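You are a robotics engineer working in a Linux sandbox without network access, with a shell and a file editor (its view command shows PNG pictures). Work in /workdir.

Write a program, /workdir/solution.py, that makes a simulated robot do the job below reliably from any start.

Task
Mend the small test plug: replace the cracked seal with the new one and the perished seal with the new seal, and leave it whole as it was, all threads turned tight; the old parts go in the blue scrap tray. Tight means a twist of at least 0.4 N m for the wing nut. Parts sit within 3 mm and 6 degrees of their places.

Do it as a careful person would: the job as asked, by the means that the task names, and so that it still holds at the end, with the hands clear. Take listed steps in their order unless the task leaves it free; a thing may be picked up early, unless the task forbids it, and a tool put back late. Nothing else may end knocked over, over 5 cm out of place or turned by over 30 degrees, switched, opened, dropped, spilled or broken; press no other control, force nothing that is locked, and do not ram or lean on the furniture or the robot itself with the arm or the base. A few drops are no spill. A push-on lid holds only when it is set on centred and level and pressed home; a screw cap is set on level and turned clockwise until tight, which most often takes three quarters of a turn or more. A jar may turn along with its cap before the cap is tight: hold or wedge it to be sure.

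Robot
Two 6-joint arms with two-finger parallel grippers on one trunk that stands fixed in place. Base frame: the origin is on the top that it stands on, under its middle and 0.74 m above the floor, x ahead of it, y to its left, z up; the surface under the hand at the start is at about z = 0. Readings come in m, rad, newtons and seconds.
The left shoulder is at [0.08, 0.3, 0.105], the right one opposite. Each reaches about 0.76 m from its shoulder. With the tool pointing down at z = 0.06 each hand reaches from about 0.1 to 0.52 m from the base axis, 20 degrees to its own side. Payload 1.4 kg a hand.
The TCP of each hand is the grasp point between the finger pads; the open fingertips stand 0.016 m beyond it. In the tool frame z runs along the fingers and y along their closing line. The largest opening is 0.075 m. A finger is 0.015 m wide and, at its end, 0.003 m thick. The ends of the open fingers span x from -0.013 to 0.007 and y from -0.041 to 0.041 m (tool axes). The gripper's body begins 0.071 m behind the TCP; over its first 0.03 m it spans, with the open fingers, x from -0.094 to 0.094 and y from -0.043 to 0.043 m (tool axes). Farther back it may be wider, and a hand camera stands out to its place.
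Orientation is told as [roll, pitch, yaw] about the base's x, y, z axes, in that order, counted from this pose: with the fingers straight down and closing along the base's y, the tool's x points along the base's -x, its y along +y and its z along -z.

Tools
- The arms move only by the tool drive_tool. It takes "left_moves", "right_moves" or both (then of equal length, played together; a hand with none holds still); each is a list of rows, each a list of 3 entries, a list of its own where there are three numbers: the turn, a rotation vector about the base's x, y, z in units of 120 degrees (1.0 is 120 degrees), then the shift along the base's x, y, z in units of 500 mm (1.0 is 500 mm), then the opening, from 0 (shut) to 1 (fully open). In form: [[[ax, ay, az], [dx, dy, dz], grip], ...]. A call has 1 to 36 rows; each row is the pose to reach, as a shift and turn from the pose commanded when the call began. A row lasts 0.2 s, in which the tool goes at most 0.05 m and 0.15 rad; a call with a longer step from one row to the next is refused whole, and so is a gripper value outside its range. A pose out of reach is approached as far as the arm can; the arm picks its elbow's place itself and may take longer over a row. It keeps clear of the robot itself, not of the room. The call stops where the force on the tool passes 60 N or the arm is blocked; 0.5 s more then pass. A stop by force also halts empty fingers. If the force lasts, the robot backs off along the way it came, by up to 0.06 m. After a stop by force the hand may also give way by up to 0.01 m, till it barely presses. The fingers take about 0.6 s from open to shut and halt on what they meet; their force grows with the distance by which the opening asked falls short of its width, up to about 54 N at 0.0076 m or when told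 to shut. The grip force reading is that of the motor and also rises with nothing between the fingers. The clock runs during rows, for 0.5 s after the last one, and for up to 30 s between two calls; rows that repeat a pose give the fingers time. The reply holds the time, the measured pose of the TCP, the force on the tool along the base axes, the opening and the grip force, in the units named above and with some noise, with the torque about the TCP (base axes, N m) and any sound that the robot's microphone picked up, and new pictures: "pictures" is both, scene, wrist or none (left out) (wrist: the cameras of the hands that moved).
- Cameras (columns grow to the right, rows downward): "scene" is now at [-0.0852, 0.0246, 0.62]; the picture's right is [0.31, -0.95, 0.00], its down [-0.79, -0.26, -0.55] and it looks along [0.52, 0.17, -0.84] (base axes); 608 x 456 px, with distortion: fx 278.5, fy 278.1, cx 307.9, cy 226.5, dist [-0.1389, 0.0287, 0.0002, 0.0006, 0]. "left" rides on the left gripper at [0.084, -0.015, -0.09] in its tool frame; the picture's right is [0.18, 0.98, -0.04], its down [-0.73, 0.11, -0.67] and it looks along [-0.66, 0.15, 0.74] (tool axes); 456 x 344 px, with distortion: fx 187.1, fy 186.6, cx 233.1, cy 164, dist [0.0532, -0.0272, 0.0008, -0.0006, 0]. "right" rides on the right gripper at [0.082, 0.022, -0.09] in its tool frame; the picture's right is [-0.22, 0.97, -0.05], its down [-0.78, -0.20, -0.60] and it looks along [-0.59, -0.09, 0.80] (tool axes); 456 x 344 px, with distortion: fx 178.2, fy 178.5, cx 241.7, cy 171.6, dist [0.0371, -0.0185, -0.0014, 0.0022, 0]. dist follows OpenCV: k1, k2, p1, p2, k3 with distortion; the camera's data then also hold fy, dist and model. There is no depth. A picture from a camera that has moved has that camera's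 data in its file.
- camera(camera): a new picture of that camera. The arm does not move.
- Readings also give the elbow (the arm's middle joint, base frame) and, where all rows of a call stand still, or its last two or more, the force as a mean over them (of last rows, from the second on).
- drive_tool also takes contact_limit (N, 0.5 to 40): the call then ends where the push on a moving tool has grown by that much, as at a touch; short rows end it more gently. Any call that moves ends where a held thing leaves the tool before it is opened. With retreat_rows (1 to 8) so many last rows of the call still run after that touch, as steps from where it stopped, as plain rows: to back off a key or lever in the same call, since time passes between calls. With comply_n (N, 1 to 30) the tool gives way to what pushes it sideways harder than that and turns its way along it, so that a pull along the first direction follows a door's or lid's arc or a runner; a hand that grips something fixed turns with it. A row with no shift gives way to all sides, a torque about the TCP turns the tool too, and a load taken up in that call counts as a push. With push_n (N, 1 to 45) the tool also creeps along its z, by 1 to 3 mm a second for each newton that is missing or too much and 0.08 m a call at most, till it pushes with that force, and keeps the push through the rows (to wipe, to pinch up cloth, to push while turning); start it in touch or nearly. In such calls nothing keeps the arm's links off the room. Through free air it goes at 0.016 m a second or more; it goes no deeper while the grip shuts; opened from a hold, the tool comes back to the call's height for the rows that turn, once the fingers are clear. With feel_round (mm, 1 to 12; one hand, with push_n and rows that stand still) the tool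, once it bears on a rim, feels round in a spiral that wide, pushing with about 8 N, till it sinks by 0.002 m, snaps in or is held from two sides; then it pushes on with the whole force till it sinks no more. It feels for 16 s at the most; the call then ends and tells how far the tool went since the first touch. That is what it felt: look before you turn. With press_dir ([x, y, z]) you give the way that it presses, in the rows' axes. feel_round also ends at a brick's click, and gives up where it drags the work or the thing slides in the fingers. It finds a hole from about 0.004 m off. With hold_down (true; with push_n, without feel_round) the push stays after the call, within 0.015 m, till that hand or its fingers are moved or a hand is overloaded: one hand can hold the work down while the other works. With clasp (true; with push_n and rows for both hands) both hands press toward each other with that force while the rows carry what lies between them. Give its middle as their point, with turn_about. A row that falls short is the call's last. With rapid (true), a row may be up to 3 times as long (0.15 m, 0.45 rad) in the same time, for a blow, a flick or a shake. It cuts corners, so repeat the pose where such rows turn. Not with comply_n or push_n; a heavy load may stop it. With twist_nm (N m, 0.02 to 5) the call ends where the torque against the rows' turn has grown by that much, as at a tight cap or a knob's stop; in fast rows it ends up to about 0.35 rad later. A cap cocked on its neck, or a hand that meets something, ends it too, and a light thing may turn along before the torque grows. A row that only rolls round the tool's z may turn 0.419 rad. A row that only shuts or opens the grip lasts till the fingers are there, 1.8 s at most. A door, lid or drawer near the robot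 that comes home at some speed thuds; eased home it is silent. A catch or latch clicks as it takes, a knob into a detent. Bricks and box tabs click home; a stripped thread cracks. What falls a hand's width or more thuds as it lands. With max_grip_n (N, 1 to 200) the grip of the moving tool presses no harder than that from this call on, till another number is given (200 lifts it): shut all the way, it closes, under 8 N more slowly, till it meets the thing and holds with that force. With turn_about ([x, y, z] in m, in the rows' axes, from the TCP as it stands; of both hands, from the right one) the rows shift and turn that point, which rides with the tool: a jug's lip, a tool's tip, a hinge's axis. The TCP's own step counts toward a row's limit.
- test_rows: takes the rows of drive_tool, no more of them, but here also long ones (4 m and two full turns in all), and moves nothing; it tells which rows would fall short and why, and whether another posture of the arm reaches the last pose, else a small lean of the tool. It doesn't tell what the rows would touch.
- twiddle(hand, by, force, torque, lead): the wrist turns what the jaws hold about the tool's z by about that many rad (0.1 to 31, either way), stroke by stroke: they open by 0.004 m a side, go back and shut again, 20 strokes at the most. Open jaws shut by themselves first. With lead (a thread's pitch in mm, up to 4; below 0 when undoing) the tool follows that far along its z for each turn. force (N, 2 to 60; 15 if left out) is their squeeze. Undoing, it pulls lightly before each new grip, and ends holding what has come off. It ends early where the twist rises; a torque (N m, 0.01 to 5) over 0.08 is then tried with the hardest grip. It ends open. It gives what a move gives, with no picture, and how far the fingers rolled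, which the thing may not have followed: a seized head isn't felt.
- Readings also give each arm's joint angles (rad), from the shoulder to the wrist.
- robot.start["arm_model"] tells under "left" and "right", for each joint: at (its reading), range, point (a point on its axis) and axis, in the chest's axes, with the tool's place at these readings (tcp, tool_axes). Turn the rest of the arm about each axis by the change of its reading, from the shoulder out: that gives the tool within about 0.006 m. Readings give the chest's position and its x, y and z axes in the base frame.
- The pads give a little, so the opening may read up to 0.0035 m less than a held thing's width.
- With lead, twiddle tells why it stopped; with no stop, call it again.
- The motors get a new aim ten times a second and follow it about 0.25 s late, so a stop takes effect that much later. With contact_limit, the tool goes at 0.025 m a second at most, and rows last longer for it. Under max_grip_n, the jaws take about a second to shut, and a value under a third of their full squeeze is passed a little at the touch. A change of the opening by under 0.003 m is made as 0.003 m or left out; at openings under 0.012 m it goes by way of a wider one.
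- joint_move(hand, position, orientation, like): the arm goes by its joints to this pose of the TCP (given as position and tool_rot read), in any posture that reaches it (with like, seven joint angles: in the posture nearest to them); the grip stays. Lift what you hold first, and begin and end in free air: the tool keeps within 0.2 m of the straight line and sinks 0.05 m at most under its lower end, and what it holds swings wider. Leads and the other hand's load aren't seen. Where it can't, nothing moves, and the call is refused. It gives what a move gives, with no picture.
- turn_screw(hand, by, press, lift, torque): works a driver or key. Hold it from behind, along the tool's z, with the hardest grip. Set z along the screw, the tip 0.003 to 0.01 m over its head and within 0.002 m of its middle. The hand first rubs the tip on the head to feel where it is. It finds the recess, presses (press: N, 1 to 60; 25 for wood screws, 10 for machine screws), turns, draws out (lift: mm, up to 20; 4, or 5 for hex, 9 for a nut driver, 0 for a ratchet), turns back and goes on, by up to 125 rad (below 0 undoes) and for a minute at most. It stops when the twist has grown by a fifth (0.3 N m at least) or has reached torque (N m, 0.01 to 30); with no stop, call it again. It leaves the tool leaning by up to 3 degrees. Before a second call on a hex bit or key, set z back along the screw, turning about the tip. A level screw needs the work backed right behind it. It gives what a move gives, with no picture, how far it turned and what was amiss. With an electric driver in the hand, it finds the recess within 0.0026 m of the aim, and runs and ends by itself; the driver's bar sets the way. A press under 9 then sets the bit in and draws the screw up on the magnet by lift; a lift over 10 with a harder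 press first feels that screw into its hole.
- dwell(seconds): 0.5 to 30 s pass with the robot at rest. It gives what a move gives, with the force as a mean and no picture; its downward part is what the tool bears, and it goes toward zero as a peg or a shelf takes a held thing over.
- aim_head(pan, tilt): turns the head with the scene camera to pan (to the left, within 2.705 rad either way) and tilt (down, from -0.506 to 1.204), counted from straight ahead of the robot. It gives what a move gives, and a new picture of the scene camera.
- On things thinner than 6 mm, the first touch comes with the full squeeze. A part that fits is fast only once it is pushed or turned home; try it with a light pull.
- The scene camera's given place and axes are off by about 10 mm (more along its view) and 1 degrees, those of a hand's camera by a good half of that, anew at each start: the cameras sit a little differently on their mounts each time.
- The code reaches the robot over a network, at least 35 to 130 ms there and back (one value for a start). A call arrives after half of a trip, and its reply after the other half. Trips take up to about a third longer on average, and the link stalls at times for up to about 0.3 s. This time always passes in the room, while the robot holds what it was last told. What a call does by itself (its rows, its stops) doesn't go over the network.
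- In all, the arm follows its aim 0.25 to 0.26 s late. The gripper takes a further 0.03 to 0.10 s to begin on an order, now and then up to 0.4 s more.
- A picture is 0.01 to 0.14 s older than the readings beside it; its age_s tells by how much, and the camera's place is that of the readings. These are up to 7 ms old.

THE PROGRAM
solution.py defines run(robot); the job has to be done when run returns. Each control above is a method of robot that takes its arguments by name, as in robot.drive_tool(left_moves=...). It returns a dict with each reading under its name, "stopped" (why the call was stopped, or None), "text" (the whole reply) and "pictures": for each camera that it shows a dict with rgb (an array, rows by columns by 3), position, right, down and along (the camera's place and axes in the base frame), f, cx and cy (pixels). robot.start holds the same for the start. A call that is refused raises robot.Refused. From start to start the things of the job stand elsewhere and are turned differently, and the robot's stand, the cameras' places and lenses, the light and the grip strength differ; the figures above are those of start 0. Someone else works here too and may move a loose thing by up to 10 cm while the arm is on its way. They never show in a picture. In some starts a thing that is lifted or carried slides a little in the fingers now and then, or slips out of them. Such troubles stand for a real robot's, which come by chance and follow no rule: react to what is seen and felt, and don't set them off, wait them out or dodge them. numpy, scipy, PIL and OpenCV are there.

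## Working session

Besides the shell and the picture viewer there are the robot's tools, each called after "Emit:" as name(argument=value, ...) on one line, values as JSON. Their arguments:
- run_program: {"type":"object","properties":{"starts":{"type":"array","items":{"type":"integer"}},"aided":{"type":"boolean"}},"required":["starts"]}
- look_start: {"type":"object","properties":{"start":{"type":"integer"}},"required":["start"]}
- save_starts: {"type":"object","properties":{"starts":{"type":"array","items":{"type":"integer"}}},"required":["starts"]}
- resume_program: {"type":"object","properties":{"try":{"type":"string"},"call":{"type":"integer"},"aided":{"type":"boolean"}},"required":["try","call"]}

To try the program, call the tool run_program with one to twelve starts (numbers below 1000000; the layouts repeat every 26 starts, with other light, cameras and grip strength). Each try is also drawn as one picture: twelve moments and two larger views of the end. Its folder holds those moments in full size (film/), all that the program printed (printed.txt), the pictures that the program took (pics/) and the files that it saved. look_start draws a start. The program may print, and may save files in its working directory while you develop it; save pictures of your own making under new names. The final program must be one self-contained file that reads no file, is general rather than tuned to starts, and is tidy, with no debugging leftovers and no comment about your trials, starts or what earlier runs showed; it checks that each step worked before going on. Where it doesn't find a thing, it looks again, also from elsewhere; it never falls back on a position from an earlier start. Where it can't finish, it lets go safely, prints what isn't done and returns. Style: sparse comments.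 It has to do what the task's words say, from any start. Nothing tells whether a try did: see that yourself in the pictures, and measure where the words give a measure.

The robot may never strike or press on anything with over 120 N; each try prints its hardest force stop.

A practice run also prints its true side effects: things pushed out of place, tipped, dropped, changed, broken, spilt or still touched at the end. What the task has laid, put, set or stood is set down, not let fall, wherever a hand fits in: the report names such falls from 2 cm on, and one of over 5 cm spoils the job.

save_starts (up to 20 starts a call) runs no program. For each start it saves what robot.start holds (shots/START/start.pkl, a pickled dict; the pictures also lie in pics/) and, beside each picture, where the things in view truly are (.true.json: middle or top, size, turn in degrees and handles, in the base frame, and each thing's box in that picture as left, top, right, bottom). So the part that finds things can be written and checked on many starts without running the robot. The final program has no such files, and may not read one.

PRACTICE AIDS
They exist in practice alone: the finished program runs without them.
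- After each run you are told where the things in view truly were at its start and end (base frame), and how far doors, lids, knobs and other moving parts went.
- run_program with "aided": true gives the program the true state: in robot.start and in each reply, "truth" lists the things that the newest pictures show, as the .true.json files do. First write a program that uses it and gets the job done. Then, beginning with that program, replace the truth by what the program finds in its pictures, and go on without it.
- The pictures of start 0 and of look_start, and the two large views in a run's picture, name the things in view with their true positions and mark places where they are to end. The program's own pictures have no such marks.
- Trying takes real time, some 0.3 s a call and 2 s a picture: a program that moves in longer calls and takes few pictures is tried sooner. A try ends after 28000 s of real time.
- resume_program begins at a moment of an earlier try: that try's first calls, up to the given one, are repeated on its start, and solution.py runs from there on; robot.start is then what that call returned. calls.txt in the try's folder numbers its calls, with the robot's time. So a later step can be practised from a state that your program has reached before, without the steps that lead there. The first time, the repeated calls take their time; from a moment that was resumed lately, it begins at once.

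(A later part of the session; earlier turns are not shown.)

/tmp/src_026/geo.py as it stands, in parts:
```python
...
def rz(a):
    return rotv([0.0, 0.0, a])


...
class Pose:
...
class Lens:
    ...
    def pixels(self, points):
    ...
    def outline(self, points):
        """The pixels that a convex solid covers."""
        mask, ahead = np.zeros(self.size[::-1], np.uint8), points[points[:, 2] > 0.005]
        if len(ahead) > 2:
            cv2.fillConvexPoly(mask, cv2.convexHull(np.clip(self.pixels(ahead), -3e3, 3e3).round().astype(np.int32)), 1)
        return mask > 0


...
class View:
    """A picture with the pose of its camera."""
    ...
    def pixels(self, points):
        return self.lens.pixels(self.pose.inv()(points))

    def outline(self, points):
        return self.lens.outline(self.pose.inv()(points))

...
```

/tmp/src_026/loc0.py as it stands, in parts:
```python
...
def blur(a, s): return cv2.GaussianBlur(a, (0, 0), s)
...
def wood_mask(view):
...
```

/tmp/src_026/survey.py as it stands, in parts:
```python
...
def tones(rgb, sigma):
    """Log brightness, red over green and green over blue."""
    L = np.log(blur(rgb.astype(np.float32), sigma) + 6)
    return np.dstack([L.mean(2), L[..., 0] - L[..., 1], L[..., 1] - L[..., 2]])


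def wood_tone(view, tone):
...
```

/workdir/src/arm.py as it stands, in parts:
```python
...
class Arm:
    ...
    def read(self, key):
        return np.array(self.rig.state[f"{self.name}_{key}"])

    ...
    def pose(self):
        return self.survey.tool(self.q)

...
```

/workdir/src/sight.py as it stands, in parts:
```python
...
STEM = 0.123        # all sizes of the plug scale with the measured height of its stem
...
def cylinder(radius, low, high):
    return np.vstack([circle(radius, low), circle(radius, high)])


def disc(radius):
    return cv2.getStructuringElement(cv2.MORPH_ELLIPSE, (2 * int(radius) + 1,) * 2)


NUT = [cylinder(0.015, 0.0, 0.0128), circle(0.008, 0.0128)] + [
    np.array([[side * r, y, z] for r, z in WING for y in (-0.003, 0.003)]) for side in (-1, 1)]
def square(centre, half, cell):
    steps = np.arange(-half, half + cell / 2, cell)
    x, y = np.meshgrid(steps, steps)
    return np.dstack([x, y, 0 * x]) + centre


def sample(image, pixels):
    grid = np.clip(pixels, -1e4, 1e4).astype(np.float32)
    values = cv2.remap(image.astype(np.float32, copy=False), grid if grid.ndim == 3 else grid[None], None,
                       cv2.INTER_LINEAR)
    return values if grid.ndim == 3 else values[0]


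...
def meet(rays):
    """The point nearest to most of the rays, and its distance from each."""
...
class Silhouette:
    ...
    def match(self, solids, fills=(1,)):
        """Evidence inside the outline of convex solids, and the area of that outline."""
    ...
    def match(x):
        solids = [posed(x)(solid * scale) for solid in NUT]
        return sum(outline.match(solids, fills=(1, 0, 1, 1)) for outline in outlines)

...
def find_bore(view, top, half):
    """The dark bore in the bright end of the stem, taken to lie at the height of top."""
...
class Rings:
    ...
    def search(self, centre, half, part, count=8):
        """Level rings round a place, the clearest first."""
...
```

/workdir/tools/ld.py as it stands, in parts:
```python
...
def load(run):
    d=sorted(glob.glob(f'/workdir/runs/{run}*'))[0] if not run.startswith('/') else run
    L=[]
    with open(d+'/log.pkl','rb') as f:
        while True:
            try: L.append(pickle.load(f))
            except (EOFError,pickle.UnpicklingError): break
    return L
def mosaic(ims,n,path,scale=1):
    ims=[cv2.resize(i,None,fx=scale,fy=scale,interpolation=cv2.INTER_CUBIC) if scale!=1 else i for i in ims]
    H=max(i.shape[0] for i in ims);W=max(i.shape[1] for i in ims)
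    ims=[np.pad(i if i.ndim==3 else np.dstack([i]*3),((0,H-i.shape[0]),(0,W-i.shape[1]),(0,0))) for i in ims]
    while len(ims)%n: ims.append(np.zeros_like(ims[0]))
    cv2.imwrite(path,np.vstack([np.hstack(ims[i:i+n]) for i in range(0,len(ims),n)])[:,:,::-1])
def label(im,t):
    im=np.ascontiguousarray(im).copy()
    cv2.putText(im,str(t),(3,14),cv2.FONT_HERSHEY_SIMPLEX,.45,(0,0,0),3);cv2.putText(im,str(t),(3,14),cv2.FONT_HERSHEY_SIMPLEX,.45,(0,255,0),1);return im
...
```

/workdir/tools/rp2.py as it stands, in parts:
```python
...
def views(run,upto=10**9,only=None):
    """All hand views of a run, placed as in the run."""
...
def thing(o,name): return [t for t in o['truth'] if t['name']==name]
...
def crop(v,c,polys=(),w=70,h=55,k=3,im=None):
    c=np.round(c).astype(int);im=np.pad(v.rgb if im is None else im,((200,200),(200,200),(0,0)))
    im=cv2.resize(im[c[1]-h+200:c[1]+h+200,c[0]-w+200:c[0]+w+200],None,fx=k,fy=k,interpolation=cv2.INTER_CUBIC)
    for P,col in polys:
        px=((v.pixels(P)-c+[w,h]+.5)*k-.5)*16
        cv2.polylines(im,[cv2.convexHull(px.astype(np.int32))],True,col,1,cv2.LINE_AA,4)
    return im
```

View /workdir/view/a.png

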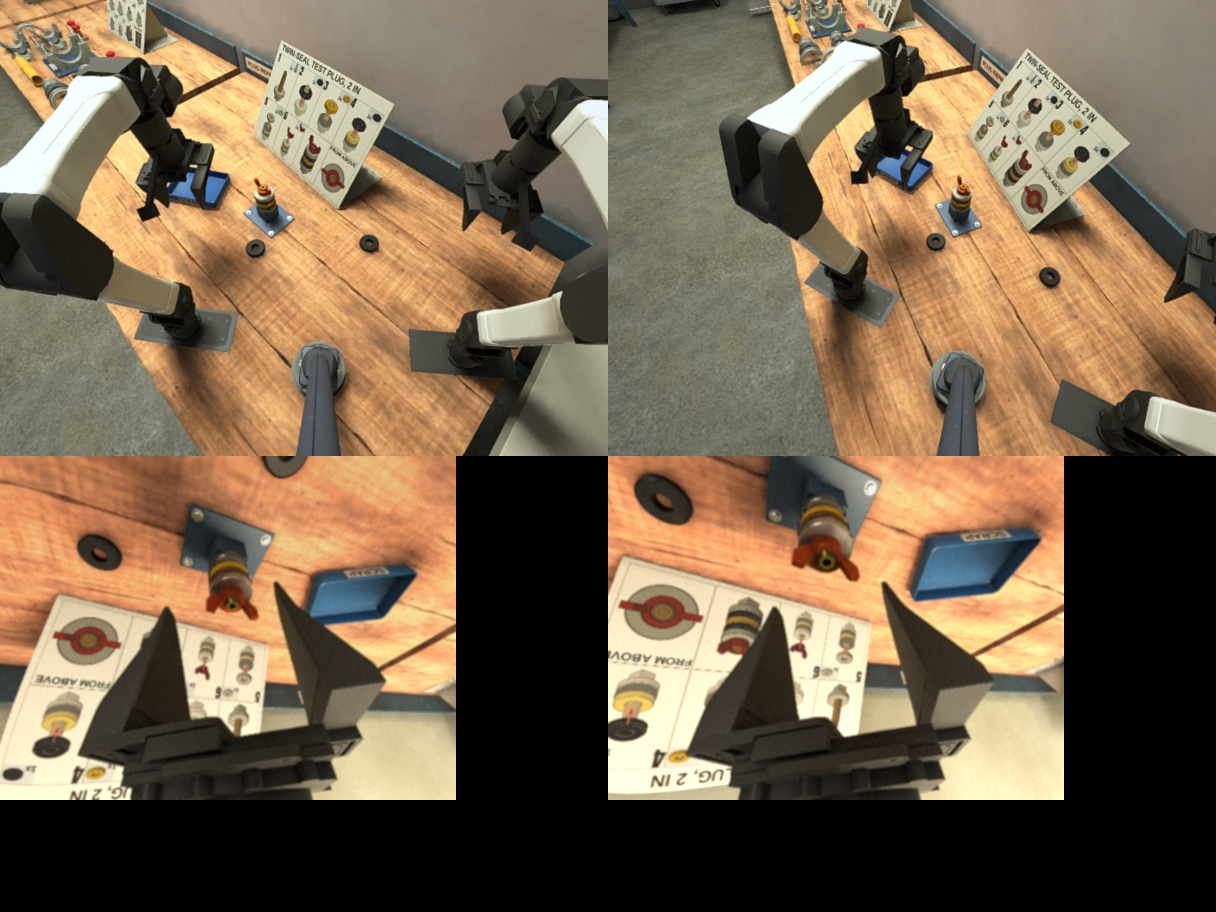

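```bash
cd /workdir && ls shots | tr '\n' ' '; ls shots/1 shots/1/pics; df -h /workdir /tmp | cat; du -sh runs; ls runs | sed 's/.*start//' | sort -n | uniq | wc -l
```

```text
0 1 10 11 12 13 14 15 16 17 18 19 2 20 21 22 23 24 25 26 27 28 29 3 30 31 32 33 34 35 36 37 38 39 4 5 6 7 8 9 shots/1:
pics
start.pkl

shots/1/pics:
000_left.json
000_left.png
000_left.true.json
000_right.json
000_right.png
000_right.true.json
000_scene.json
000_scene.png
000_scene.true.json
Filesystem      Size  Used Avail Use% Mounted on
/dev/vda        252G   13G   69G  16% /
/dev/vda        252G   13G   69G  16% /
11G	runs
70
```

Emit:
save_starts(starts=[1000,1001,1002,1003,1004,1005,1006,1007,1008,1009,1010,1011,1012,1013,1014,1015,1016,1017,1018,1019])

```text
shots/1000: start.pkl, pics/000_scene.true.json, pics/000_right.true.json, pics/000_left.true.json
shots/1001: start.pkl, pics/000_scene.true.json, pics/000_right.true.json, pics/000_left.true.json
shots/1002: start.pkl, pics/000_scene.true.json, pics/000_right.true.json, pics/000_left.true.json
shots/1003: start.pkl, pics/000_scene.true.json, pics/000_right.true.json, pics/000_left.true.json
shots/1004: start.pkl, pics/000_scene.true.json, pics/000_right.true.json, pics/000_left.true.json
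shots/1005: start.pkl, pics/000_scene.true.json, pics/000_right.true.json, pics/000_left.true.json
shots/1006: start.pkl, pics/000_scene.true.json, pics/000_right.true.json, pics/000_left.true.json
shots/1007: start.pkl, pics/000_scene.true.json, pics/000_right.true.json, pics/000_left.true.json
shots/1008: start.pkl, pics/000_scene.true.json, pics/000_right.true.json, pics/000_left.true.json
shots/1009: start.pkl, pics/000_scene.true.json, pics/000_right.true.json, pics/000_left.true.json
shots/1010: start.pkl, pics/000_scene.true.json, pics/000_right.true.json, pics/000_left.true.json
shots/1011: start.pkl, pics/000_scene.true.json, pics/000_right.true.json, pics/000_left.true.json
shots/1012: start.pkl, pics/000_scene.true.json, pics/000_right.true.json, pics/000_left.true.json
shots/1013: start.pkl, pics/000_scene.true.json, pics/000_right.true.json, pics/000_left.true.json
shots/1014: start.pkl, pics/000_scene.true.json, pics/000_right.true.json, pics/000_left.true.json
shots/1015: start.pkl, pics/000_scene.true.json, pics/000_right.true.json, pics/000_left.true.json
shots/1016: start.pkl, pics/000_scene.true.json, pics/000_right.true.json, pics/000_left.true.json
shots/1017: start.pkl, pics/000_scene.true.json, pics/000_right.true.json, pics/000_left.true.json
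shots/1018: start.pkl, pics/000_scene.true.json, pics/000_right.true.json, pics/000_left.true.json
shots/1019: start.pkl, pics/000_scene.true.json, pics/000_right.true.json, pics/000_left.true.json
```

Emit:
save_starts(starts=[1020,1021,1022,1023,1024,1025,1026,1027,1028,1029,1030,1031,1032,1033,1034,1035,1036,1037,1038,1039])

```text
shots/1020: start.pkl, pics/000_scene.true.json, pics/000_right.true.json, pics/000_left.true.json
shots/1021: start.pkl, pics/000_scene.true.json, pics/000_right.true.json, pics/000_left.true.json
shots/1022: start.pkl, pics/000_scene.true.json, pics/000_right.true.json, pics/000_left.true.json
shots/1023: start.pkl, pics/000_scene.true.json, pics/000_right.true.json, pics/000_left.true.json
shots/1024: start.pkl, pics/000_scene.true.json, pics/000_right.true.json, pics/000_left.true.json
shots/1025: start.pkl, pics/000_scene.true.json, pics/000_right.true.json, pics/000_left.true.json
shots/1026: start.pkl, pics/000_scene.true.json, pics/000_right.true.json, pics/000_left.true.json
shots/1027: start.pkl, pics/000_scene.true.json, pics/000_right.true.json, pics/000_left.true.json
shots/1028: start.pkl, pics/000_scene.true.json, pics/000_right.true.json, pics/000_left.true.json
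shots/1029: start.pkl, pics/000_scene.true.json, pics/000_right.true.json, pics/000_left.true.json
shots/1030: start.pkl, pics/000_scene.true.json, pics/000_right.true.json, pics/000_left.true.json
shots/1031: start.pkl, pics/000_scene.true.json, pics/000_right.true.json, pics/000_left.true.json
shots/1032: start.pkl, pics/000_scene.true.json, pics/000_right.true.json, pics/000_left.true.json
shots/1033: start.pkl, pics/000_scene.true.json, pics/000_right.true.json, pics/000_left.true.json
shots/1034: start.pkl, pics/000_scene.true.json, pics/000_right.true.json, pics/000_left.true.json
shots/1035: start.pkl, pics/000_scene.true.json, pics/000_right.true.json, pics/000_left.true.json
shots/1036: start.pkl, pics/000_scene.true.json, pics/000_right.true.json, pics/000_left.true.json
shots/1037: start.pkl, pics/000_scene.true.json, pics/000_right.true.json, pics/000_left.true.json
shots/1038: start.pkl, pics/000_scene.true.json, pics/000_right.true.json, pics/000_left.true.json
shots/1039: start.pkl, pics/000_scene.true.json, pics/000_right.true.json, pics/000_left.true.json
```

Emit:
save_starts(starts=[1040,1041,1042,1043,1044,1045,1046,1047,1048,1049,1050,1051,1052,1053,1054,1055,1056,1057,1058,1059])

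```text
shots/1040: start.pkl, pics/000_scene.true.json, pics/000_right.true.json, pics/000_left.true.json
shots/1041: start.pkl, pics/000_scene.true.json, pics/000_right.true.json, pics/000_left.true.json
shots/1042: start.pkl, pics/000_scene.true.json, pics/000_right.true.json, pics/000_left.true.json
shots/1043: start.pkl, pics/000_scene.true.json, pics/000_right.true.json, pics/000_left.true.json
shots/1044: start.pkl, pics/000_scene.true.json, pics/000_right.true.json, pics/000_left.true.json
shots/1045: start.pkl, pics/000_scene.true.json, pics/000_right.true.json, pics/000_left.true.json
shots/1046: start.pkl, pics/000_scene.true.json, pics/000_right.true.json, pics/000_left.true.json
shots/1047: start.pkl, pics/000_scene.true.json, pics/000_right.true.json, pics/000_left.true.json
shots/1048: start.pkl, pics/000_scene.true.json, pics/000_right.true.json, pics/000_left.true.json
shots/1049: start.pkl, pics/000_scene.true.json, pics/000_right.true.json, pics/000_left.true.json
shots/1050: start.pkl, pics/000_scene.true.json, pics/000_right.true.json, pics/000_left.true.json
shots/1051: start.pkl, pics/000_scene.true.json, pics/000_right.true.json, pics/000_left.true.json
shots/1052: start.pkl, pics/000_scene.true.json, pics/000_right.true.json, pics/000_left.true.json
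shots/1053: start.pkl, pics/000_scene.true.json, pics/000_right.true.json, pics/000_left.true.json
shots/1054: start.pkl, pics/000_scene.true.json, pics/000_right.true.json, pics/000_left.true.json
shots/1055: start.pkl, pics/000_scene.true.json, pics/000_right.true.json, pics/000_left.true.json
shots/1056: start.pkl, pics/000_scene.true.json, pics/000_right.true.json, pics/000_left.true.json
shots/1057: start.pkl, pics/000_scene.true.json, pics/000_right.true.json, pics/000_left.true.json
shots/1058: start.pkl, pics/000_scene.true.json, pics/000_right.true.json, pics/000_left.true.json
shots/1059: start.pkl, pics/000_scene.true.json, pics/000_right.true.json, pics/000_left.true.json
```

Emit:
save_starts(starts=[1060,1061,1062,1063,1064,1065,1066,1067,1068,1069,1070,1071,1072,1073,1074,1075,1076,1077,1078,1079])

```text
shots/1060: start.pkl, pics/000_scene.true.json, pics/000_right.true.json, pics/000_left.true.json
shots/1061: start.pkl, pics/000_scene.true.json, pics/000_right.true.json, pics/000_left.true.json
shots/1062: start.pkl, pics/000_scene.true.json, pics/000_right.true.json, pics/000_left.true.json
shots/1063: start.pkl, pics/000_scene.true.json, pics/000_right.true.json, pics/000_left.true.json
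shots/1064: start.pkl, pics/000_scene.true.json, pics/000_right.true.json, pics/000_left.true.json
shots/1065: start.pkl, pics/000_scene.true.json, pics/000_right.true.json, pics/000_left.true.json
shots/1066: start.pkl, pics/000_scene.true.json, pics/000_right.true.json, pics/000_left.true.json
shots/1067: start.pkl, pics/000_scene.true.json, pics/000_right.true.json, pics/000_left.true.json
shots/1068: start.pkl, pics/000_scene.true.json, pics/000_right.true.json, pics/000_left.true.json
shots/1069: start.pkl, pics/000_scene.true.json, pics/000_right.true.json, pics/000_left.true.json
shots/1070: start.pkl, pics/000_scene.true.json, pics/000_right.true.json, pics/000_left.true.json
shots/1071: start.pkl, pics/000_scene.true.json, pics/000_right.true.json, pics/000_left.true.json
shots/1072: start.pkl, pics/000_scene.true.json, pics/000_right.true.json, pics/000_left.true.json
shots/1073: start.pkl, pics/000_scene.true.json, pics/000_right.true.json, pics/000_left.true.json
shots/1074: start.pkl, pics/000_scene.true.json, pics/000_right.true.json, pics/000_left.true.json
shots/1075: start.pkl, pics/000_scene.true.json, pics/000_right.true.json, pics/000_left.true.json
shots/1076: start.pkl, pics/000_scene.true.json, pics/000_right.true.json, pics/000_left.true.json
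shots/1077: start.pkl, pics/000_scene.true.json, pics/000_right.true.json, pics/000_left.true.json
shots/1078: start.pkl, pics/000_scene.true.json, pics/000_right.true.json, pics/000_left.true.json
shots/1079: start.pkl, pics/000_scene.true.json, pics/000_right.true.json, pics/000_left.true.json
```

Emit:
save_starts(starts=[1080,1081,1082,1083,1084,1085,1086,1087,1088,1089,1090,1091,1092,1093,1094,1095,1096,1097,1098,1099])

```text
shots/1080: start.pkl, pics/000_scene.true.json, pics/000_right.true.json, pics/000_left.true.json
shots/1081: start.pkl, pics/000_scene.true.json, pics/000_right.true.json, pics/000_left.true.json
shots/1082: start.pkl, pics/000_scene.true.json, pics/000_right.true.json, pics/000_left.true.json
shots/1083: start.pkl, pics/000_scene.true.json, pics/000_right.true.json, pics/000_left.true.json
shots/1084: start.pkl, pics/000_scene.true.json, pics/000_right.true.json, pics/000_left.true.json
shots/1085: start.pkl, pics/000_scene.true.json, pics/000_right.true.json, pics/000_left.true.json
shots/1086: start.pkl, pics/000_scene.true.json, pics/000_right.true.json, pics/000_left.true.json
shots/1087: start.pkl, pics/000_scene.true.json, pics/000_right.true.json, pics/000_left.true.json
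shots/1088: start.pkl, pics/000_scene.true.json, pics/000_right.true.json, pics/000_left.true.json
shots/1089: start.pkl, pics/000_scene.true.json, pics/000_right.true.json, pics/000_left.true.json
shots/1090: start.pkl, pics/000_scene.true.json, pics/000_right.true.json, pics/000_left.true.json
shots/1091: start.pkl, pics/000_scene.true.json, pics/000_right.true.json, pics/000_left.true.json
shots/1092: start.pkl, pics/000_scene.true.json, pics/000_right.true.json, pics/000_left.true.json
shots/1093: start.pkl, pics/000_scene.true.json, pics/000_right.true.json, pics/000_left.true.json
shots/1094: start.pkl, pics/000_scene.true.json, pics/000_right.true.json, pics/000_left.true.json
shots/1095: start.pkl, pics/000_scene.true.json, pics/000_right.true.json, pics/000_left.true.json
shots/1096: start.pkl, pics/000_scene.true.json, pics/000_right.true.json, pics/000_left.true.json
shots/1097: start.pkl, pics/000_scene.true.json, pics/000_right.true.json, pics/000_left.true.json
shots/1098: start.pkl, pics/000_scene.true.json, pics/000_right.true.json, pics/000_left.true.json
shots/1099: start.pkl, pics/000_scene.true.json, pics/000_right.true.json, pics/000_left.true.json
```

```bash
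cd /workdir && cat > tools/mkds.py <<'EOF'
import sys,glob,json,os; sys.path.insert(0,'/workdir/tools')
from rp2 import *
D={}
for d in glob.glob('/workdir/shots/*'):
    s=pickle.load(open(d+'/start.pkl','rb'))
    t=json.load(open(d+'/pics/000_scene.true.json'))
    s['truth']=t if isinstance(t,list) else t['things']
    D[int(d.split('/')[-1])]=s
for d in sorted(glob.glob('/workdir/runs/*')):
    n=int(d.split('start')[-1])
    if n in D or not os.path.exists(d+'/log.pkl'): continue
    s=pickle.load(open(d+'/log.pkl','rb'))[2]
    if 'truth' in s: D[n]=s
pickle.dump(D,open('/tmp/starts.pkl','wb'))
ims=[]
for n in sorted(D):
    v=View(D[n]['pictures']['scene']);t=thing(D[n],'wing nut')
    if t: ims.append(label(crop(v,v.pixels(np.array(t[0]['centre']))+[0,12],w=20,h=26,k=2),n))
print(len(D),len(ims))
mosaic(ims,20,'/workdir/view/a.png')
EOF
python3 tools/mkds.py
```

```text
184 184
```

View /workdir/view/a.png

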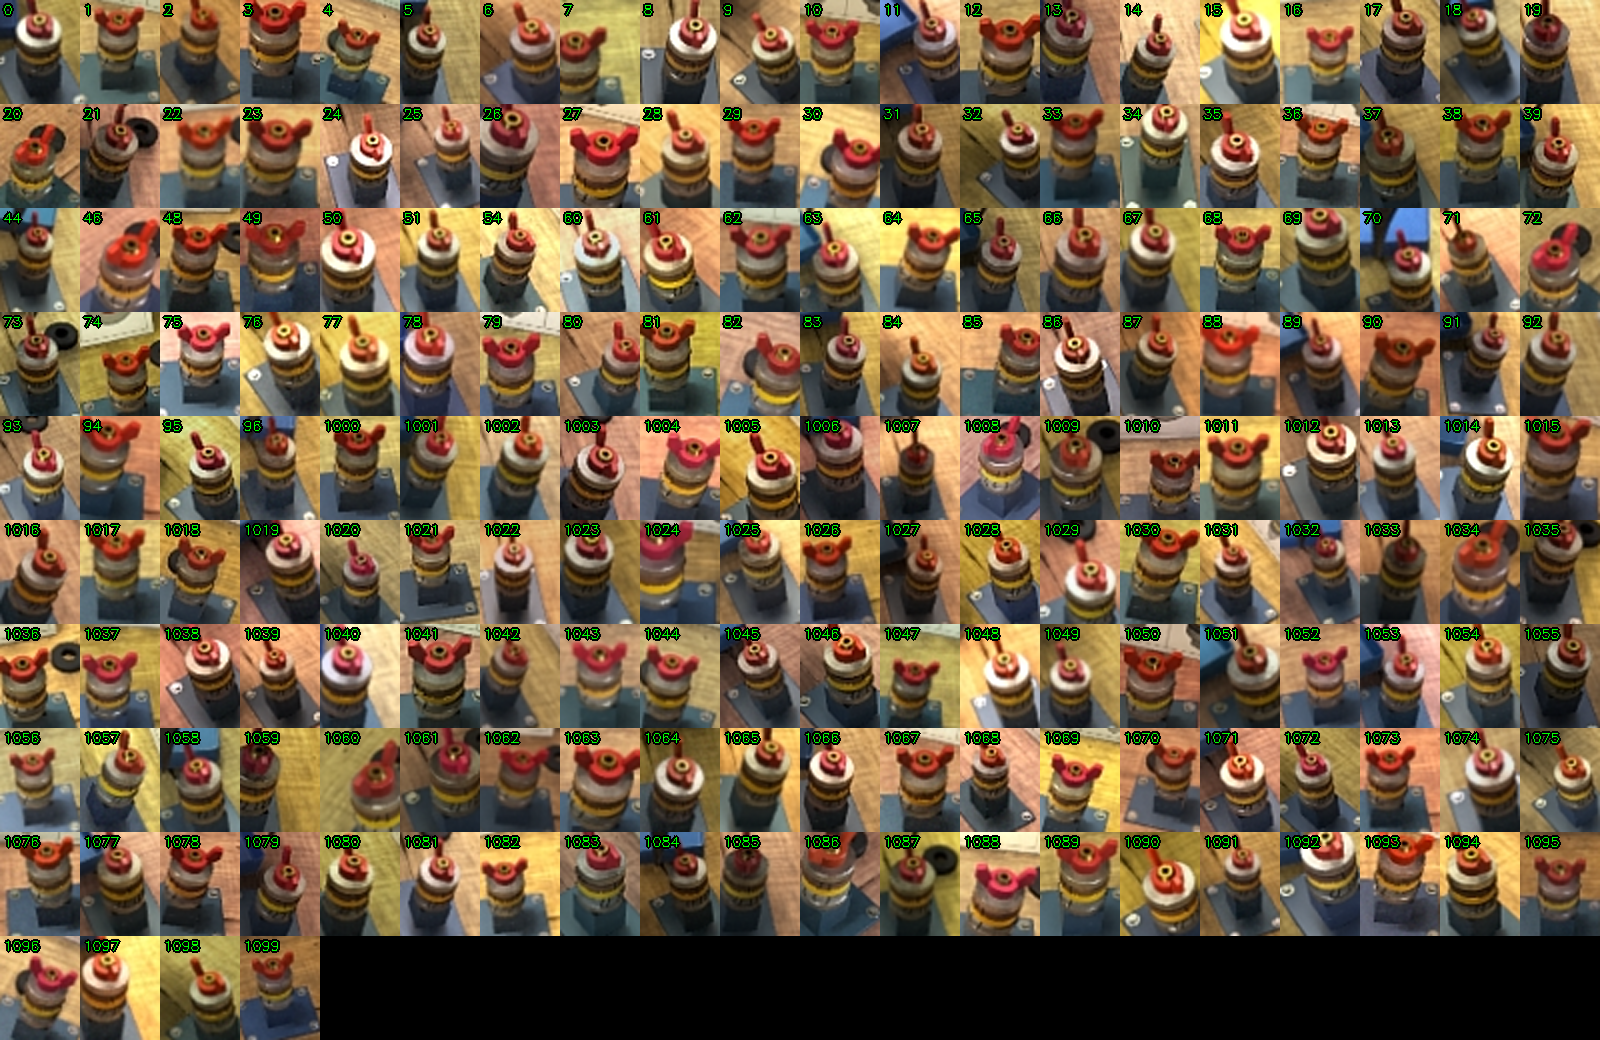

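```bash
cd /workdir && cat > tools/mkws.py <<'EOF'
"""Caches, per start, the survey views round the plug, some nut views and loose-nut views."""
import sys,glob,json,os,re; sys.path.insert(0,'/workdir/tools')
from rp2 import *
builtins.dbg=lambda *a: None
os.makedirs('/tmp/ws',exist_ok=True)
R={}
for d in sorted(glob.glob('/workdir/runs/*')):
    if os.path.exists(d+'/trace.txt') and re.search(r'\d+ survey (left|right) \[',open(d+'/trace.txt').read()) and int(d.split('/')[-1][:3])>=15: R[int(d.split('start')[-1])]=d
for n in sorted(R)[int(sys.argv[1])::2]:
    if os.path.exists(f'/tmp/ws/{n}.pkl'): continue
    tr=open(R[n]+'/trace.txt').read().split('\n')
    nut=[int(l.split()[0]) for l in tr if re.match(r'\d+\s+nut ',l)]
    loose=sorted({int(l.split()[0]) for l in tr if 'sight wing nut' in l})[:3]
    held=[int(l.split()[0]) for l in tr if 'held wing nut' in l][:4]
    nut=nut[:1]+nut[1:12:3]
    try: L,S,V=views(R[n],max(nut+loose+held+[60]),nut+loose+held)
    except Exception as e: print(n,e); continue
    h=[v.h for v in V.values() if v.h!='scene'][0]
    if 'truth' not in L[0][2]: continue
    for v in V.values(): v.grain=None; v.wood=None; v.o={'truth':v.o.get('truth')}
    pickle.dump(dict(run=R[n],survey=S[h].views[3:9],nut=[V[k] for k in nut if k in V],loose=[V[k] for k in loose if k in V],held=[V[k] for k in held if k in V],truth=L[0][2]['truth']),open(f'/tmp/ws/{n}.pkl','wb'))
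EOF
(timeout 560 python3 tools/mkws.py 0 &) ; timeout 560 python3 tools/mkws.py 1; sleep 5; ls /tmp/ws | wc -l
```

```text
65
```

```bash
cd /workdir && cat > tools/t8.py <<'EOF'
"""True nut poses (from the bores) and colour samples."""
import sys,glob; sys.path.insert(0,'/workdir/tools')
from rp2 import *
builtins.dbg=lambda *a: None
out={}
for f in sorted(glob.glob('/tmp/ws/*.pkl'),key=lambda f:int(f[8:-4])):
    n=int(f[8:-4]);W=pickle.load(open(f,'rb'));vs=W['survey']
    t=thing(W,'wing nut')[0];best=None,0
    for z in np.arange(.88,1.13,.03)*STEM:
        bores=[find_bore(v,np.r_[t['centre'][:2],z],.008)[0] for v in vs]
        top,m=meet([(v.pose.p,b-v.pose.p) for v,b in zip(vs,bores)])
        a=(1/(1+(m/.0007)**2)).sum()
        if a>best[1]: best=top,a
    top=best[0];s=top[2]/STEM
    P=Pose(rz(np.radians(t['yaw'])),np.r_[top[:2],.1049*s])
    N,Wd,St=[],[],[]
    for v in vs:
        m=np.any([v.outline(P(x*s)) for x in (NUT[0],NUT[2],NUT[3])],0)
        stem=v.outline(top*[1,1,0]+cylinder(.008*s,.117*s,top[2]))
        tone=tones(v.rgb,.6)
        N.append(tone[(cv2.erode((m&~stem).astype(np.uint8),disc(1))>0)&~v.hidden])
        St.append(tone[v.outline(top*[1,1,0]+cylinder(.025*s,.05*s,.105*s))&~(cv2.dilate(m.astype(np.uint8),disc(2))>0)&~v.hidden])
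        Wd.append(wood_tone(v,tone))
    N=np.vstack(N);St=np.vstack(St);w=np.median(Wd,0)
    out[n]=dict(top=top,P=P,N=N,St=St,w=w)
    print(n,f"a {best[1]:.1f} s {s:.2f}",'nut',np.median(N,0),'p20 rg',np.percentile(N[:,1],20).round(2),'wood',w,'stack rg95',np.percentile(St[:,1],95).round(2))
pickle.dump(out,open('/tmp/nutcol.pkl','wb'))
EOF
python3 tools/t8.py
```

```text
2 a 5.7 s 0.94 nut [3.87 1.   0.81] p20 rg 0.85 wood [4.91 0.26 0.48] stack rg95 0.42
8 a 5.6 s 0.94 nut [4.26 0.91 0.26] p20 rg 0.59 wood [4.84 0.17 0.63] stack rg95 0.46
14 a 5.8 s 1.01 nut [4.05 0.88 0.24] p20 rg 0.64 wood [5.2  0.19 0.27] stack rg95 0.36
16 a 5.9 s 0.96 nut [ 4.38  1.03 -0.01] p20 rg 0.7 wood [5.08 0.28 0.34] stack rg95 0.48
17 a 1.7 s 1.07 nut [4.46 0.21 0.57] p20 rg 0.15 wood [4.86 0.17 0.62] stack rg95 0.93
18 a 2.4 s 1.06 nut [4.57 0.13 0.28] p20 rg 0.07 wood [5.2  0.09 0.3 ] stack rg95 1.08
19 a 3.6 s 0.99 nut [ 4.27  0.88 -0.03] p20 rg 0.58 wood [5.16 0.19 0.32] stack rg95 0.31
20 a 5.7 s 1.06 nut [4.02 1.26 0.04] p20 rg 1.03 wood [4.8  0.31 0.28] stack rg95 0.38
21 a 5.8 s 1.05 nut [4.13 0.95 0.2 ] p20 rg 0.79 wood [5.17 0.29 0.21] stack rg95 0.46
22 a 1.5 s 0.89 nut [4.42 0.39 0.49] p20 rg 0.26 wood [4.97 0.33 0.38] stack rg95 1.01
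23 a 5.8 s 1.07 nut [4.04 0.95 0.26] p20 rg 0.7 wood [5.24 0.21 0.43] stack rg95 0.42
24 a 5.7 s 0.95 nut [4.33 1.12 0.02] p20 rg 0.88 wood [4.92 0.19 0.28] stack rg95 0.37
25 a 5.1 s 0.96 nut [4.28 0.98 0.1 ] p20 rg 0.7 wood [4.96 0.25 0.24] stack rg95 0.45
29 a 5.6 s 1.02 nut [3.93 1.09 0.47] p20 rg 0.89 wood [4.98 0.26 0.42] stack rg95 0.44
31 a 5.4 s 0.95 nut [3.74 0.81 0.58] p20 rg 0.64 wood [4.54 0.22 0.58] stack rg95 0.37
32 a 5.6 s 0.97 nut [ 4.14  0.9  -0.04] p20 rg 0.73 wood [4.87 0.15 0.59] stack rg95 0.42
33 a 5.8 s 0.94 nut [3.87 1.11 0.25] p20 rg 0.81 wood [4.88 0.17 0.54] stack rg95 0.36
35 a 2.6 s 0.93 nut [4.65 0.38 0.57] p20 rg 0.24 wood [4.85 0.26 0.75] stack rg95 1.25
36 a 5.7 s 1.08 nut [4.02 0.91 0.73] p20 rg 0.77 wood [5.13 0.25 0.36] stack rg95 0.36
37 a 5.8 s 0.98 nut [4.51 0.8  0.24] p20 rg 0.57 wood [5.32 0.13 0.42] stack rg95 0.24
38 a 2.2 s 1.00 nut [4.56 0.23 0.75] p20 rg 0.16 wood [4.79 0.18 0.97] stack rg95 1.12
39 a 1.6 s 0.93 nut [4.65 0.43 0.49] p20 rg 0.18 wood [5.06 0.2  0.54] stack rg95 1.05
44 a 4.1 s 1.05 nut [4.81 0.16 0.4 ] p20 rg 0.09 wood [5.04 0.14 0.43] stack rg95 0.95
46 a 5.8 s 1.07 nut [3.97 1.24 0.5 ] p20 rg 1.06 wood [4.97 0.31 0.19] stack rg95 0.48
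48 a 1.9 s 0.91 nut [4.64 0.27 0.4 ] p20 rg 0.14 wood [5.08 0.18 0.44] stack rg95 1.13
49 a 5.9 s 1.07 nut [ 4.05  1.02 -0.14] p20 rg 0.87 wood [4.68 0.4  0.04] stack rg95 0.38
50 a 5.8 s 0.96 nut [ 4.23  1.42 -0.25] p20 rg 1.1 wood [5.23 0.24 0.32] stack rg95 0.5
51 a 4.6 s 0.95 nut [4.28 1.03 0.22] p20 rg 0.75 wood [5.12 0.28 0.62] stack rg95 0.43
54 a 5.9 s 0.95 nut [4.   0.99 0.1 ] p20 rg 0.76 wood [4.99 0.15 0.37] stack rg95 0.43
60 a 5.4 s 0.93 nut [4.28 0.9  0.41] p20 rg 0.69 wood [5.24 0.26 0.29] stack rg95 0.43
61 a 1.4 s 1.20 nut [5.3  0.22 0.29] p20 rg 0.13 wood [5.28 0.23 0.29] stack rg95 1.18
62 a 5.7 s 1.07 nut [4.02 1.01 0.12] p20 rg 0.85 wood [4.97 0.37 0.29] stack rg95 0.43
63 a 5.9 s 0.98 nut [ 4.42  1.04 -0.26] p20 rg 0.79 wood [5.15 0.15 0.35] stack rg95 0.43
64 a 2.3 s 1.00 nut [4.92 0.17 0.46] p20 rg 0.01 wood [5.19 0.1  0.61] stack rg95 0.84
65 a 0.9 s 0.86 nut [4.11 0.47 0.24] p20 rg 0.18 wood [4.6  0.17 0.52] stack rg95 1.02
66 a 5.8 s 1.01 nut [4.24 0.8  0.4 ] p20 rg 0.6 wood [5.05 0.17 0.37] stack rg95 0.28
67 a 2.8 s 0.92 nut [3.96 1.07 0.03] p20 rg 0.86 wood [4.83 0.14 0.72] stack rg95 0.34
68 a 5.8 s 0.96 nut [4.04 1.01 0.15] p20 rg 0.73 wood [4.93 0.26 0.51] stack rg95 0.39
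69 a 2.0 s 1.10 nut [4.43 0.26 0.3 ] p20 rg 0.21 wood [4.78 0.24 0.39] stack rg95 1.08
70 a 1.7 s 1.05 nut [5.04 0.15 0.32] p20 rg 0.05 wood [5.15 0.18 0.45] stack rg95 1.17
71 a 4.2 s 1.00 nut [4.23 0.79 0.39] p20 rg 0.45 wood [4.99 0.35 0.31] stack rg95 0.39
72 a 5.8 s 1.06 nut [ 4.2   1.22 -0.  ] p20 rg 1.0 wood [4.9  0.18 0.48] stack rg95 0.4
73 a 5.8 s 1.05 nut [3.92 1.1  0.34] p20 rg 0.87 wood [4.95 0.24 0.48] stack rg95 0.55
74 a 1.6 s 1.07 nut [4.94 0.18 0.72] p20 rg 0.09 wood [4.84 0.21 0.82] stack rg95 1.19
75 a 5.9 s 1.07 nut [4.22 1.02 0.07] p20 rg 0.8 wood [5.28 0.28 0.14] stack rg95 0.45
76 a 5.9 s 0.96 nut [4.24 0.94 0.37] p20 rg 0.61 wood [5.15 0.15 0.53] stack rg95 0.38
77 a 5.0 s 0.95 nut [4.33 0.81 0.73] p20 rg 0.61 wood [5.02 0.14 0.78] stack rg95 0.25
78 a 5.7 s 1.04 nut [4.22 0.87 0.11] p20 rg 0.71 wood [4.74 0.11 0.31] stack rg95 0.26
79 a 5.9 s 1.06 nut [4.11 1.15 0.02] p20 rg 0.85 wood [5.04 0.16 0.44] stack rg95 0.41
80 a 5.5 s 0.95 nut [4.53 0.96 0.09] p20 rg 0.77 wood [5.05 0.16 0.32] stack rg95 0.17
81 a 5.7 s 1.02 nut [3.95 1.02 0.29] p20 rg 0.82 wood [4.86 0.26 0.79] stack rg95 0.49
82 a 5.9 s 0.95 nut [4.29 1.02 0.16] p20 rg 0.85 wood [5.08 0.25 0.24] stack rg95 0.29
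83 a 4.7 s 0.94 nut [ 4.31  0.98 -0.2 ] p20 rg 0.77 wood [4.97 0.23 0.67] stack rg95 0.5
85 a 5.8 s 0.94 nut [4.28 0.86 0.14] p20 rg 0.62 wood [5.13 0.21 0.36] stack rg95 0.28
86 a 4.9 s 0.93 nut [3.86 0.88 0.44] p20 rg 0.63 wood [4.76 0.34 0.21] stack rg95 0.51
87 a 2.0 s 0.91 nut [4.5  0.41 0.29] p20 rg 0.3 wood [5.09 0.35 0.34] stack rg95 1.11
88 a 5.8 s 1.07 nut [3.96 1.24 0.53] p20 rg 1.07 wood [5.01 0.28 0.37] stack rg95 0.36
89 a 5.8 s 0.98 nut [4.03 0.89 0.  ] p20 rg 0.68 wood [4.99 0.31 0.4 ] stack rg95 0.42
90 a 1.8 s 0.91 nut [4.36 0.41 0.54] p20 rg 0.27 wood [5.08 0.39 0.38] stack rg95 0.95
91 a 2.3 s 0.87 nut [4.6  0.31 0.23] p20 rg 0.03 wood [5.11 0.12 0.6 ] stack rg95 0.72
92 a 5.6 s 1.01 nut [4.25 0.76 0.38] p20 rg 0.53 wood [4.93 0.17 0.42] stack rg95 0.3
93 a 2.2 s 0.91 nut [4.31 1.08 0.03] p20 rg 0.79 wood [4.92 0.21 0.4 ] stack rg95 0.31
94 a 5.6 s 0.96 nut [4.2  1.12 0.24] p20 rg 0.9 wood [5.13 0.36 0.31] stack rg95 0.33
95 a 2.9 s 1.04 nut [4.89 0.19 0.41] p20 rg 0.08 wood [5.02 0.13 0.63] stack rg95 1.07
96 a 2.9 s 1.05 nut [4.58 0.28 0.39] p20 rg 0.24 wood [4.89 0.27 0.47] stack rg95 1.09
```

```bash
cd /workdir && cat > tools/t8.py <<'EOF'
"""True nut poses (from the bores) and colour samples."""
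import sys,glob; sys.path.insert(0,'/workdir/tools')
from rp2 import *
builtins.dbg=lambda *a: None
out={};ims=[]
for f in sorted(glob.glob('/tmp/ws/*.pkl'),key=lambda f:int(f[8:-4])):
    n=int(f[8:-4]);W=pickle.load(open(f,'rb'));vs=W['survey']
    t=thing(W,'wing nut')[0];best=None,0
    g=square(np.r_[t['centre'][:2],.118],.04,.001)
    vote=sum(sample((tones(v.rgb,.6)[...,1]>.7)&~v.hidden,v.pixels(g)) for v in vs)
    c=g.reshape(-1,3)[blur(vote,8).argmax()]
    for z in np.arange(.88,1.13,.03)*STEM:
        bores=[find_bore(v,np.r_[c[:2],z],.007)[0] for v in vs]
        top,m=meet([(v.pose.p,b-v.pose.p) for v,b in zip(vs,bores)])
        a=(1/(1+(m/.0007)**2)).sum()
        if a>best[1]: best=top,a
    top=best[0];s=top[2]/STEM
    P=Pose(rz(np.radians(t['yaw'])),np.r_[top[:2],.1049*s])
    N,Wd,St,Bg=[],[],[],[]
    for v in vs:
        m=np.any([v.outline(P(x*s)) for x in (NUT[0],NUT[2],NUT[3])],0)
        stem=v.outline(top*[1,1,0]+cylinder(.008*s,.117*s,top[2]))
        tone=tones(v.rgb,.6);far=~(cv2.dilate(m.astype(np.uint8),disc(3))>0)&~v.hidden
        N.append(tone[(cv2.erode((m&~stem).astype(np.uint8),disc(1))>0)&~v.hidden])
        St.append(tone[v.outline(top*[1,1,0]+cylinder(.025*s,.05*s,.105*s))&far])
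        Bg.append(tone[(cv2.morphologyEx(wood_mask(v),cv2.MORPH_CLOSE,disc(8))>0)&far])
        Wd.append(wood_tone(v,tone))
    N=np.vstack(N);St=np.vstack(St);Bg=np.vstack(Bg);w=np.median(Wd,0)
    Bg=Bg[Bg[:,1]>w[1]+.08]
    out[n]=dict(top=top,P=P,N=N,St=St,w=w,Bg=Bg,a=best[1])
    if best[1]<4: print(n,f"a {best[1]:.1f} s {s:.2f}",'nut',np.median(N,0))
    im=np.zeros((150,150,3),np.float32)
    for k,X in enumerate((N,St,Bg)):
        im[...,k]=np.histogram2d(X[:,1],X[:,2],75,[[0,1.5],[-.7,2.3]])[0].repeat(2,0).repeat(2,1)[::-1]
    ims.append(label(np.clip(np.log1p(im)*90,0,255).astype(np.uint8),n));ims[-1][:,35]=60;ims[-1][100]=60
pickle.dump(out,open('/tmp/nutcol.pkl','wb'))
mosaic(ims,10,'/workdir/view/a.png')
EOF
python3 tools/t8.py
```

```text
2 a 1.7 s 1.03 nut [4.   0.76 0.64]
8 a 2.4 s 0.96 nut [4.31 0.88 0.26]
14 a 3.9 s 1.03 nut [4.09 0.84 0.24]
16 a 1.8 s 0.96 nut [4.64 0.5  0.09]
17 a 3.0 s 0.94 nut [3.78 0.77 0.43]
18 a 1.9 s 0.84 nut [4.08 0.13 0.11]
19 a 2.4 s 0.90 nut [4.53 0.22 0.08]
22 a 1.6 s 0.83 nut [4.37 0.31 0.38]
23 a 3.2 s 1.07 nut [4.05 0.94 0.27]
24 a 2.4 s 1.15 nut [4.74 0.21 0.24]
25 a 2.8 s 0.84 nut [4.32 0.29 0.17]
29 a 3.7 s 1.02 nut [4.27 0.54 0.44]
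31 a 2.3 s 0.83 nut [3.78 0.24 0.5 ]
32 a 1.9 s 1.01 nut [4.56 0.26 0.17]
33 a 2.1 s 1.13 nut [4.44 0.2  0.48]
35 a 1.7 s 1.01 nut [4.41 0.38 0.43]
37 a 3.5 s 0.93 nut [4.56 0.53 0.24]
38 a 1.4 s 1.03 nut [4.13 0.53 0.54]
39 a 1.1 s 0.96 nut [4.34 0.24 0.35]
44 a 2.1 s 0.93 nut [3.97 0.2  0.27]
48 a 1.9 s 0.82 nut [4.22 0.26 0.34]
49 a 2.5 s 1.03 nut [ 4.05  0.8  -0.03]
50 a 2.4 s 1.14 nut [4.66 0.34 0.3 ]
51 a 2.2 s 0.92 nut [4.29 0.78 0.22]
54 a 1.8 s 1.01 nut [4.16 0.83 0.13]
60 a 2.3 s 0.92 nut [4.67 0.43 0.31]
61 a 2.0 s 0.82 nut [4.58 0.29 0.2 ]
62 a 3.9 s 1.06 nut [4.05 1.01 0.13]
63 a 2.5 s 1.01 nut [ 4.49  0.98 -0.23]
64 a 1.8 s 1.04 nut [4.46 0.34 0.38]
65 a 1.8 s 1.06 nut [4.18 0.19 0.41]
66 a 2.0 s 0.99 nut [4.28 0.53 0.37]
67 a 1.6 s 1.10 nut [4.41 0.16 0.53]
68 a 1.4 s 1.04 nut [4.21 0.71 0.23]
69 a 1.9 s 1.02 nut [4.   0.53 0.02]
70 a 2.1 s 0.86 nut [4.62 0.23 0.08]
71 a 2.0 s 0.88 nut [4.56 0.29 0.32]
74 a 1.8 s 0.94 nut [4.25 0.5  0.72]
75 a 3.1 s 1.08 nut [4.23 0.99 0.08]
76 a 1.7 s 1.11 nut [4.69 0.21 0.47]
77 a 2.8 s 0.93 nut [4.43 0.55 0.69]
78 a 2.2 s 1.03 nut [4.22 0.55 0.12]
79 a 2.3 s 0.99 nut [4.11 0.98 0.03]
80 a 2.4 s 0.91 nut [4.54 0.76 0.1 ]
81 a 1.9 s 1.04 nut [4.21 0.55 0.44]
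82 a 2.9 s 1.05 nut [5.08 0.24 0.25]
83 a 2.1 s 0.92 nut [4.3  0.73 0.02]
85 a 1.7 s 0.82 nut [4.53 0.22 0.32]
86 a 1.5 s 0.93 nut [4.18 0.39 0.28]
87 a 1.5 s 1.10 nut [4.45 0.39 0.28]
88 a 2.5 s 1.08 nut [4.15 0.61 0.44]
89 a 2.7 s 1.01 nut [4.11 0.86 0.02]
90 a 2.3 s 0.93 nut [4.23 0.4  0.39]
91 a 1.8 s 0.99 nut [4.43 0.14 0.4 ]
92 a 2.0 s 0.96 nut [4.3  0.55 0.37]
93 a 2.2 s 0.83 nut [4.54 0.21 0.24]
94 a 1.7 s 0.99 nut [4.4  0.41 0.24]
95 a 1.6 s 0.84 nut [4.28 0.27 0.35]
96 a 2.0 s 0.88 nut [4.05 0.28 0.21]
```

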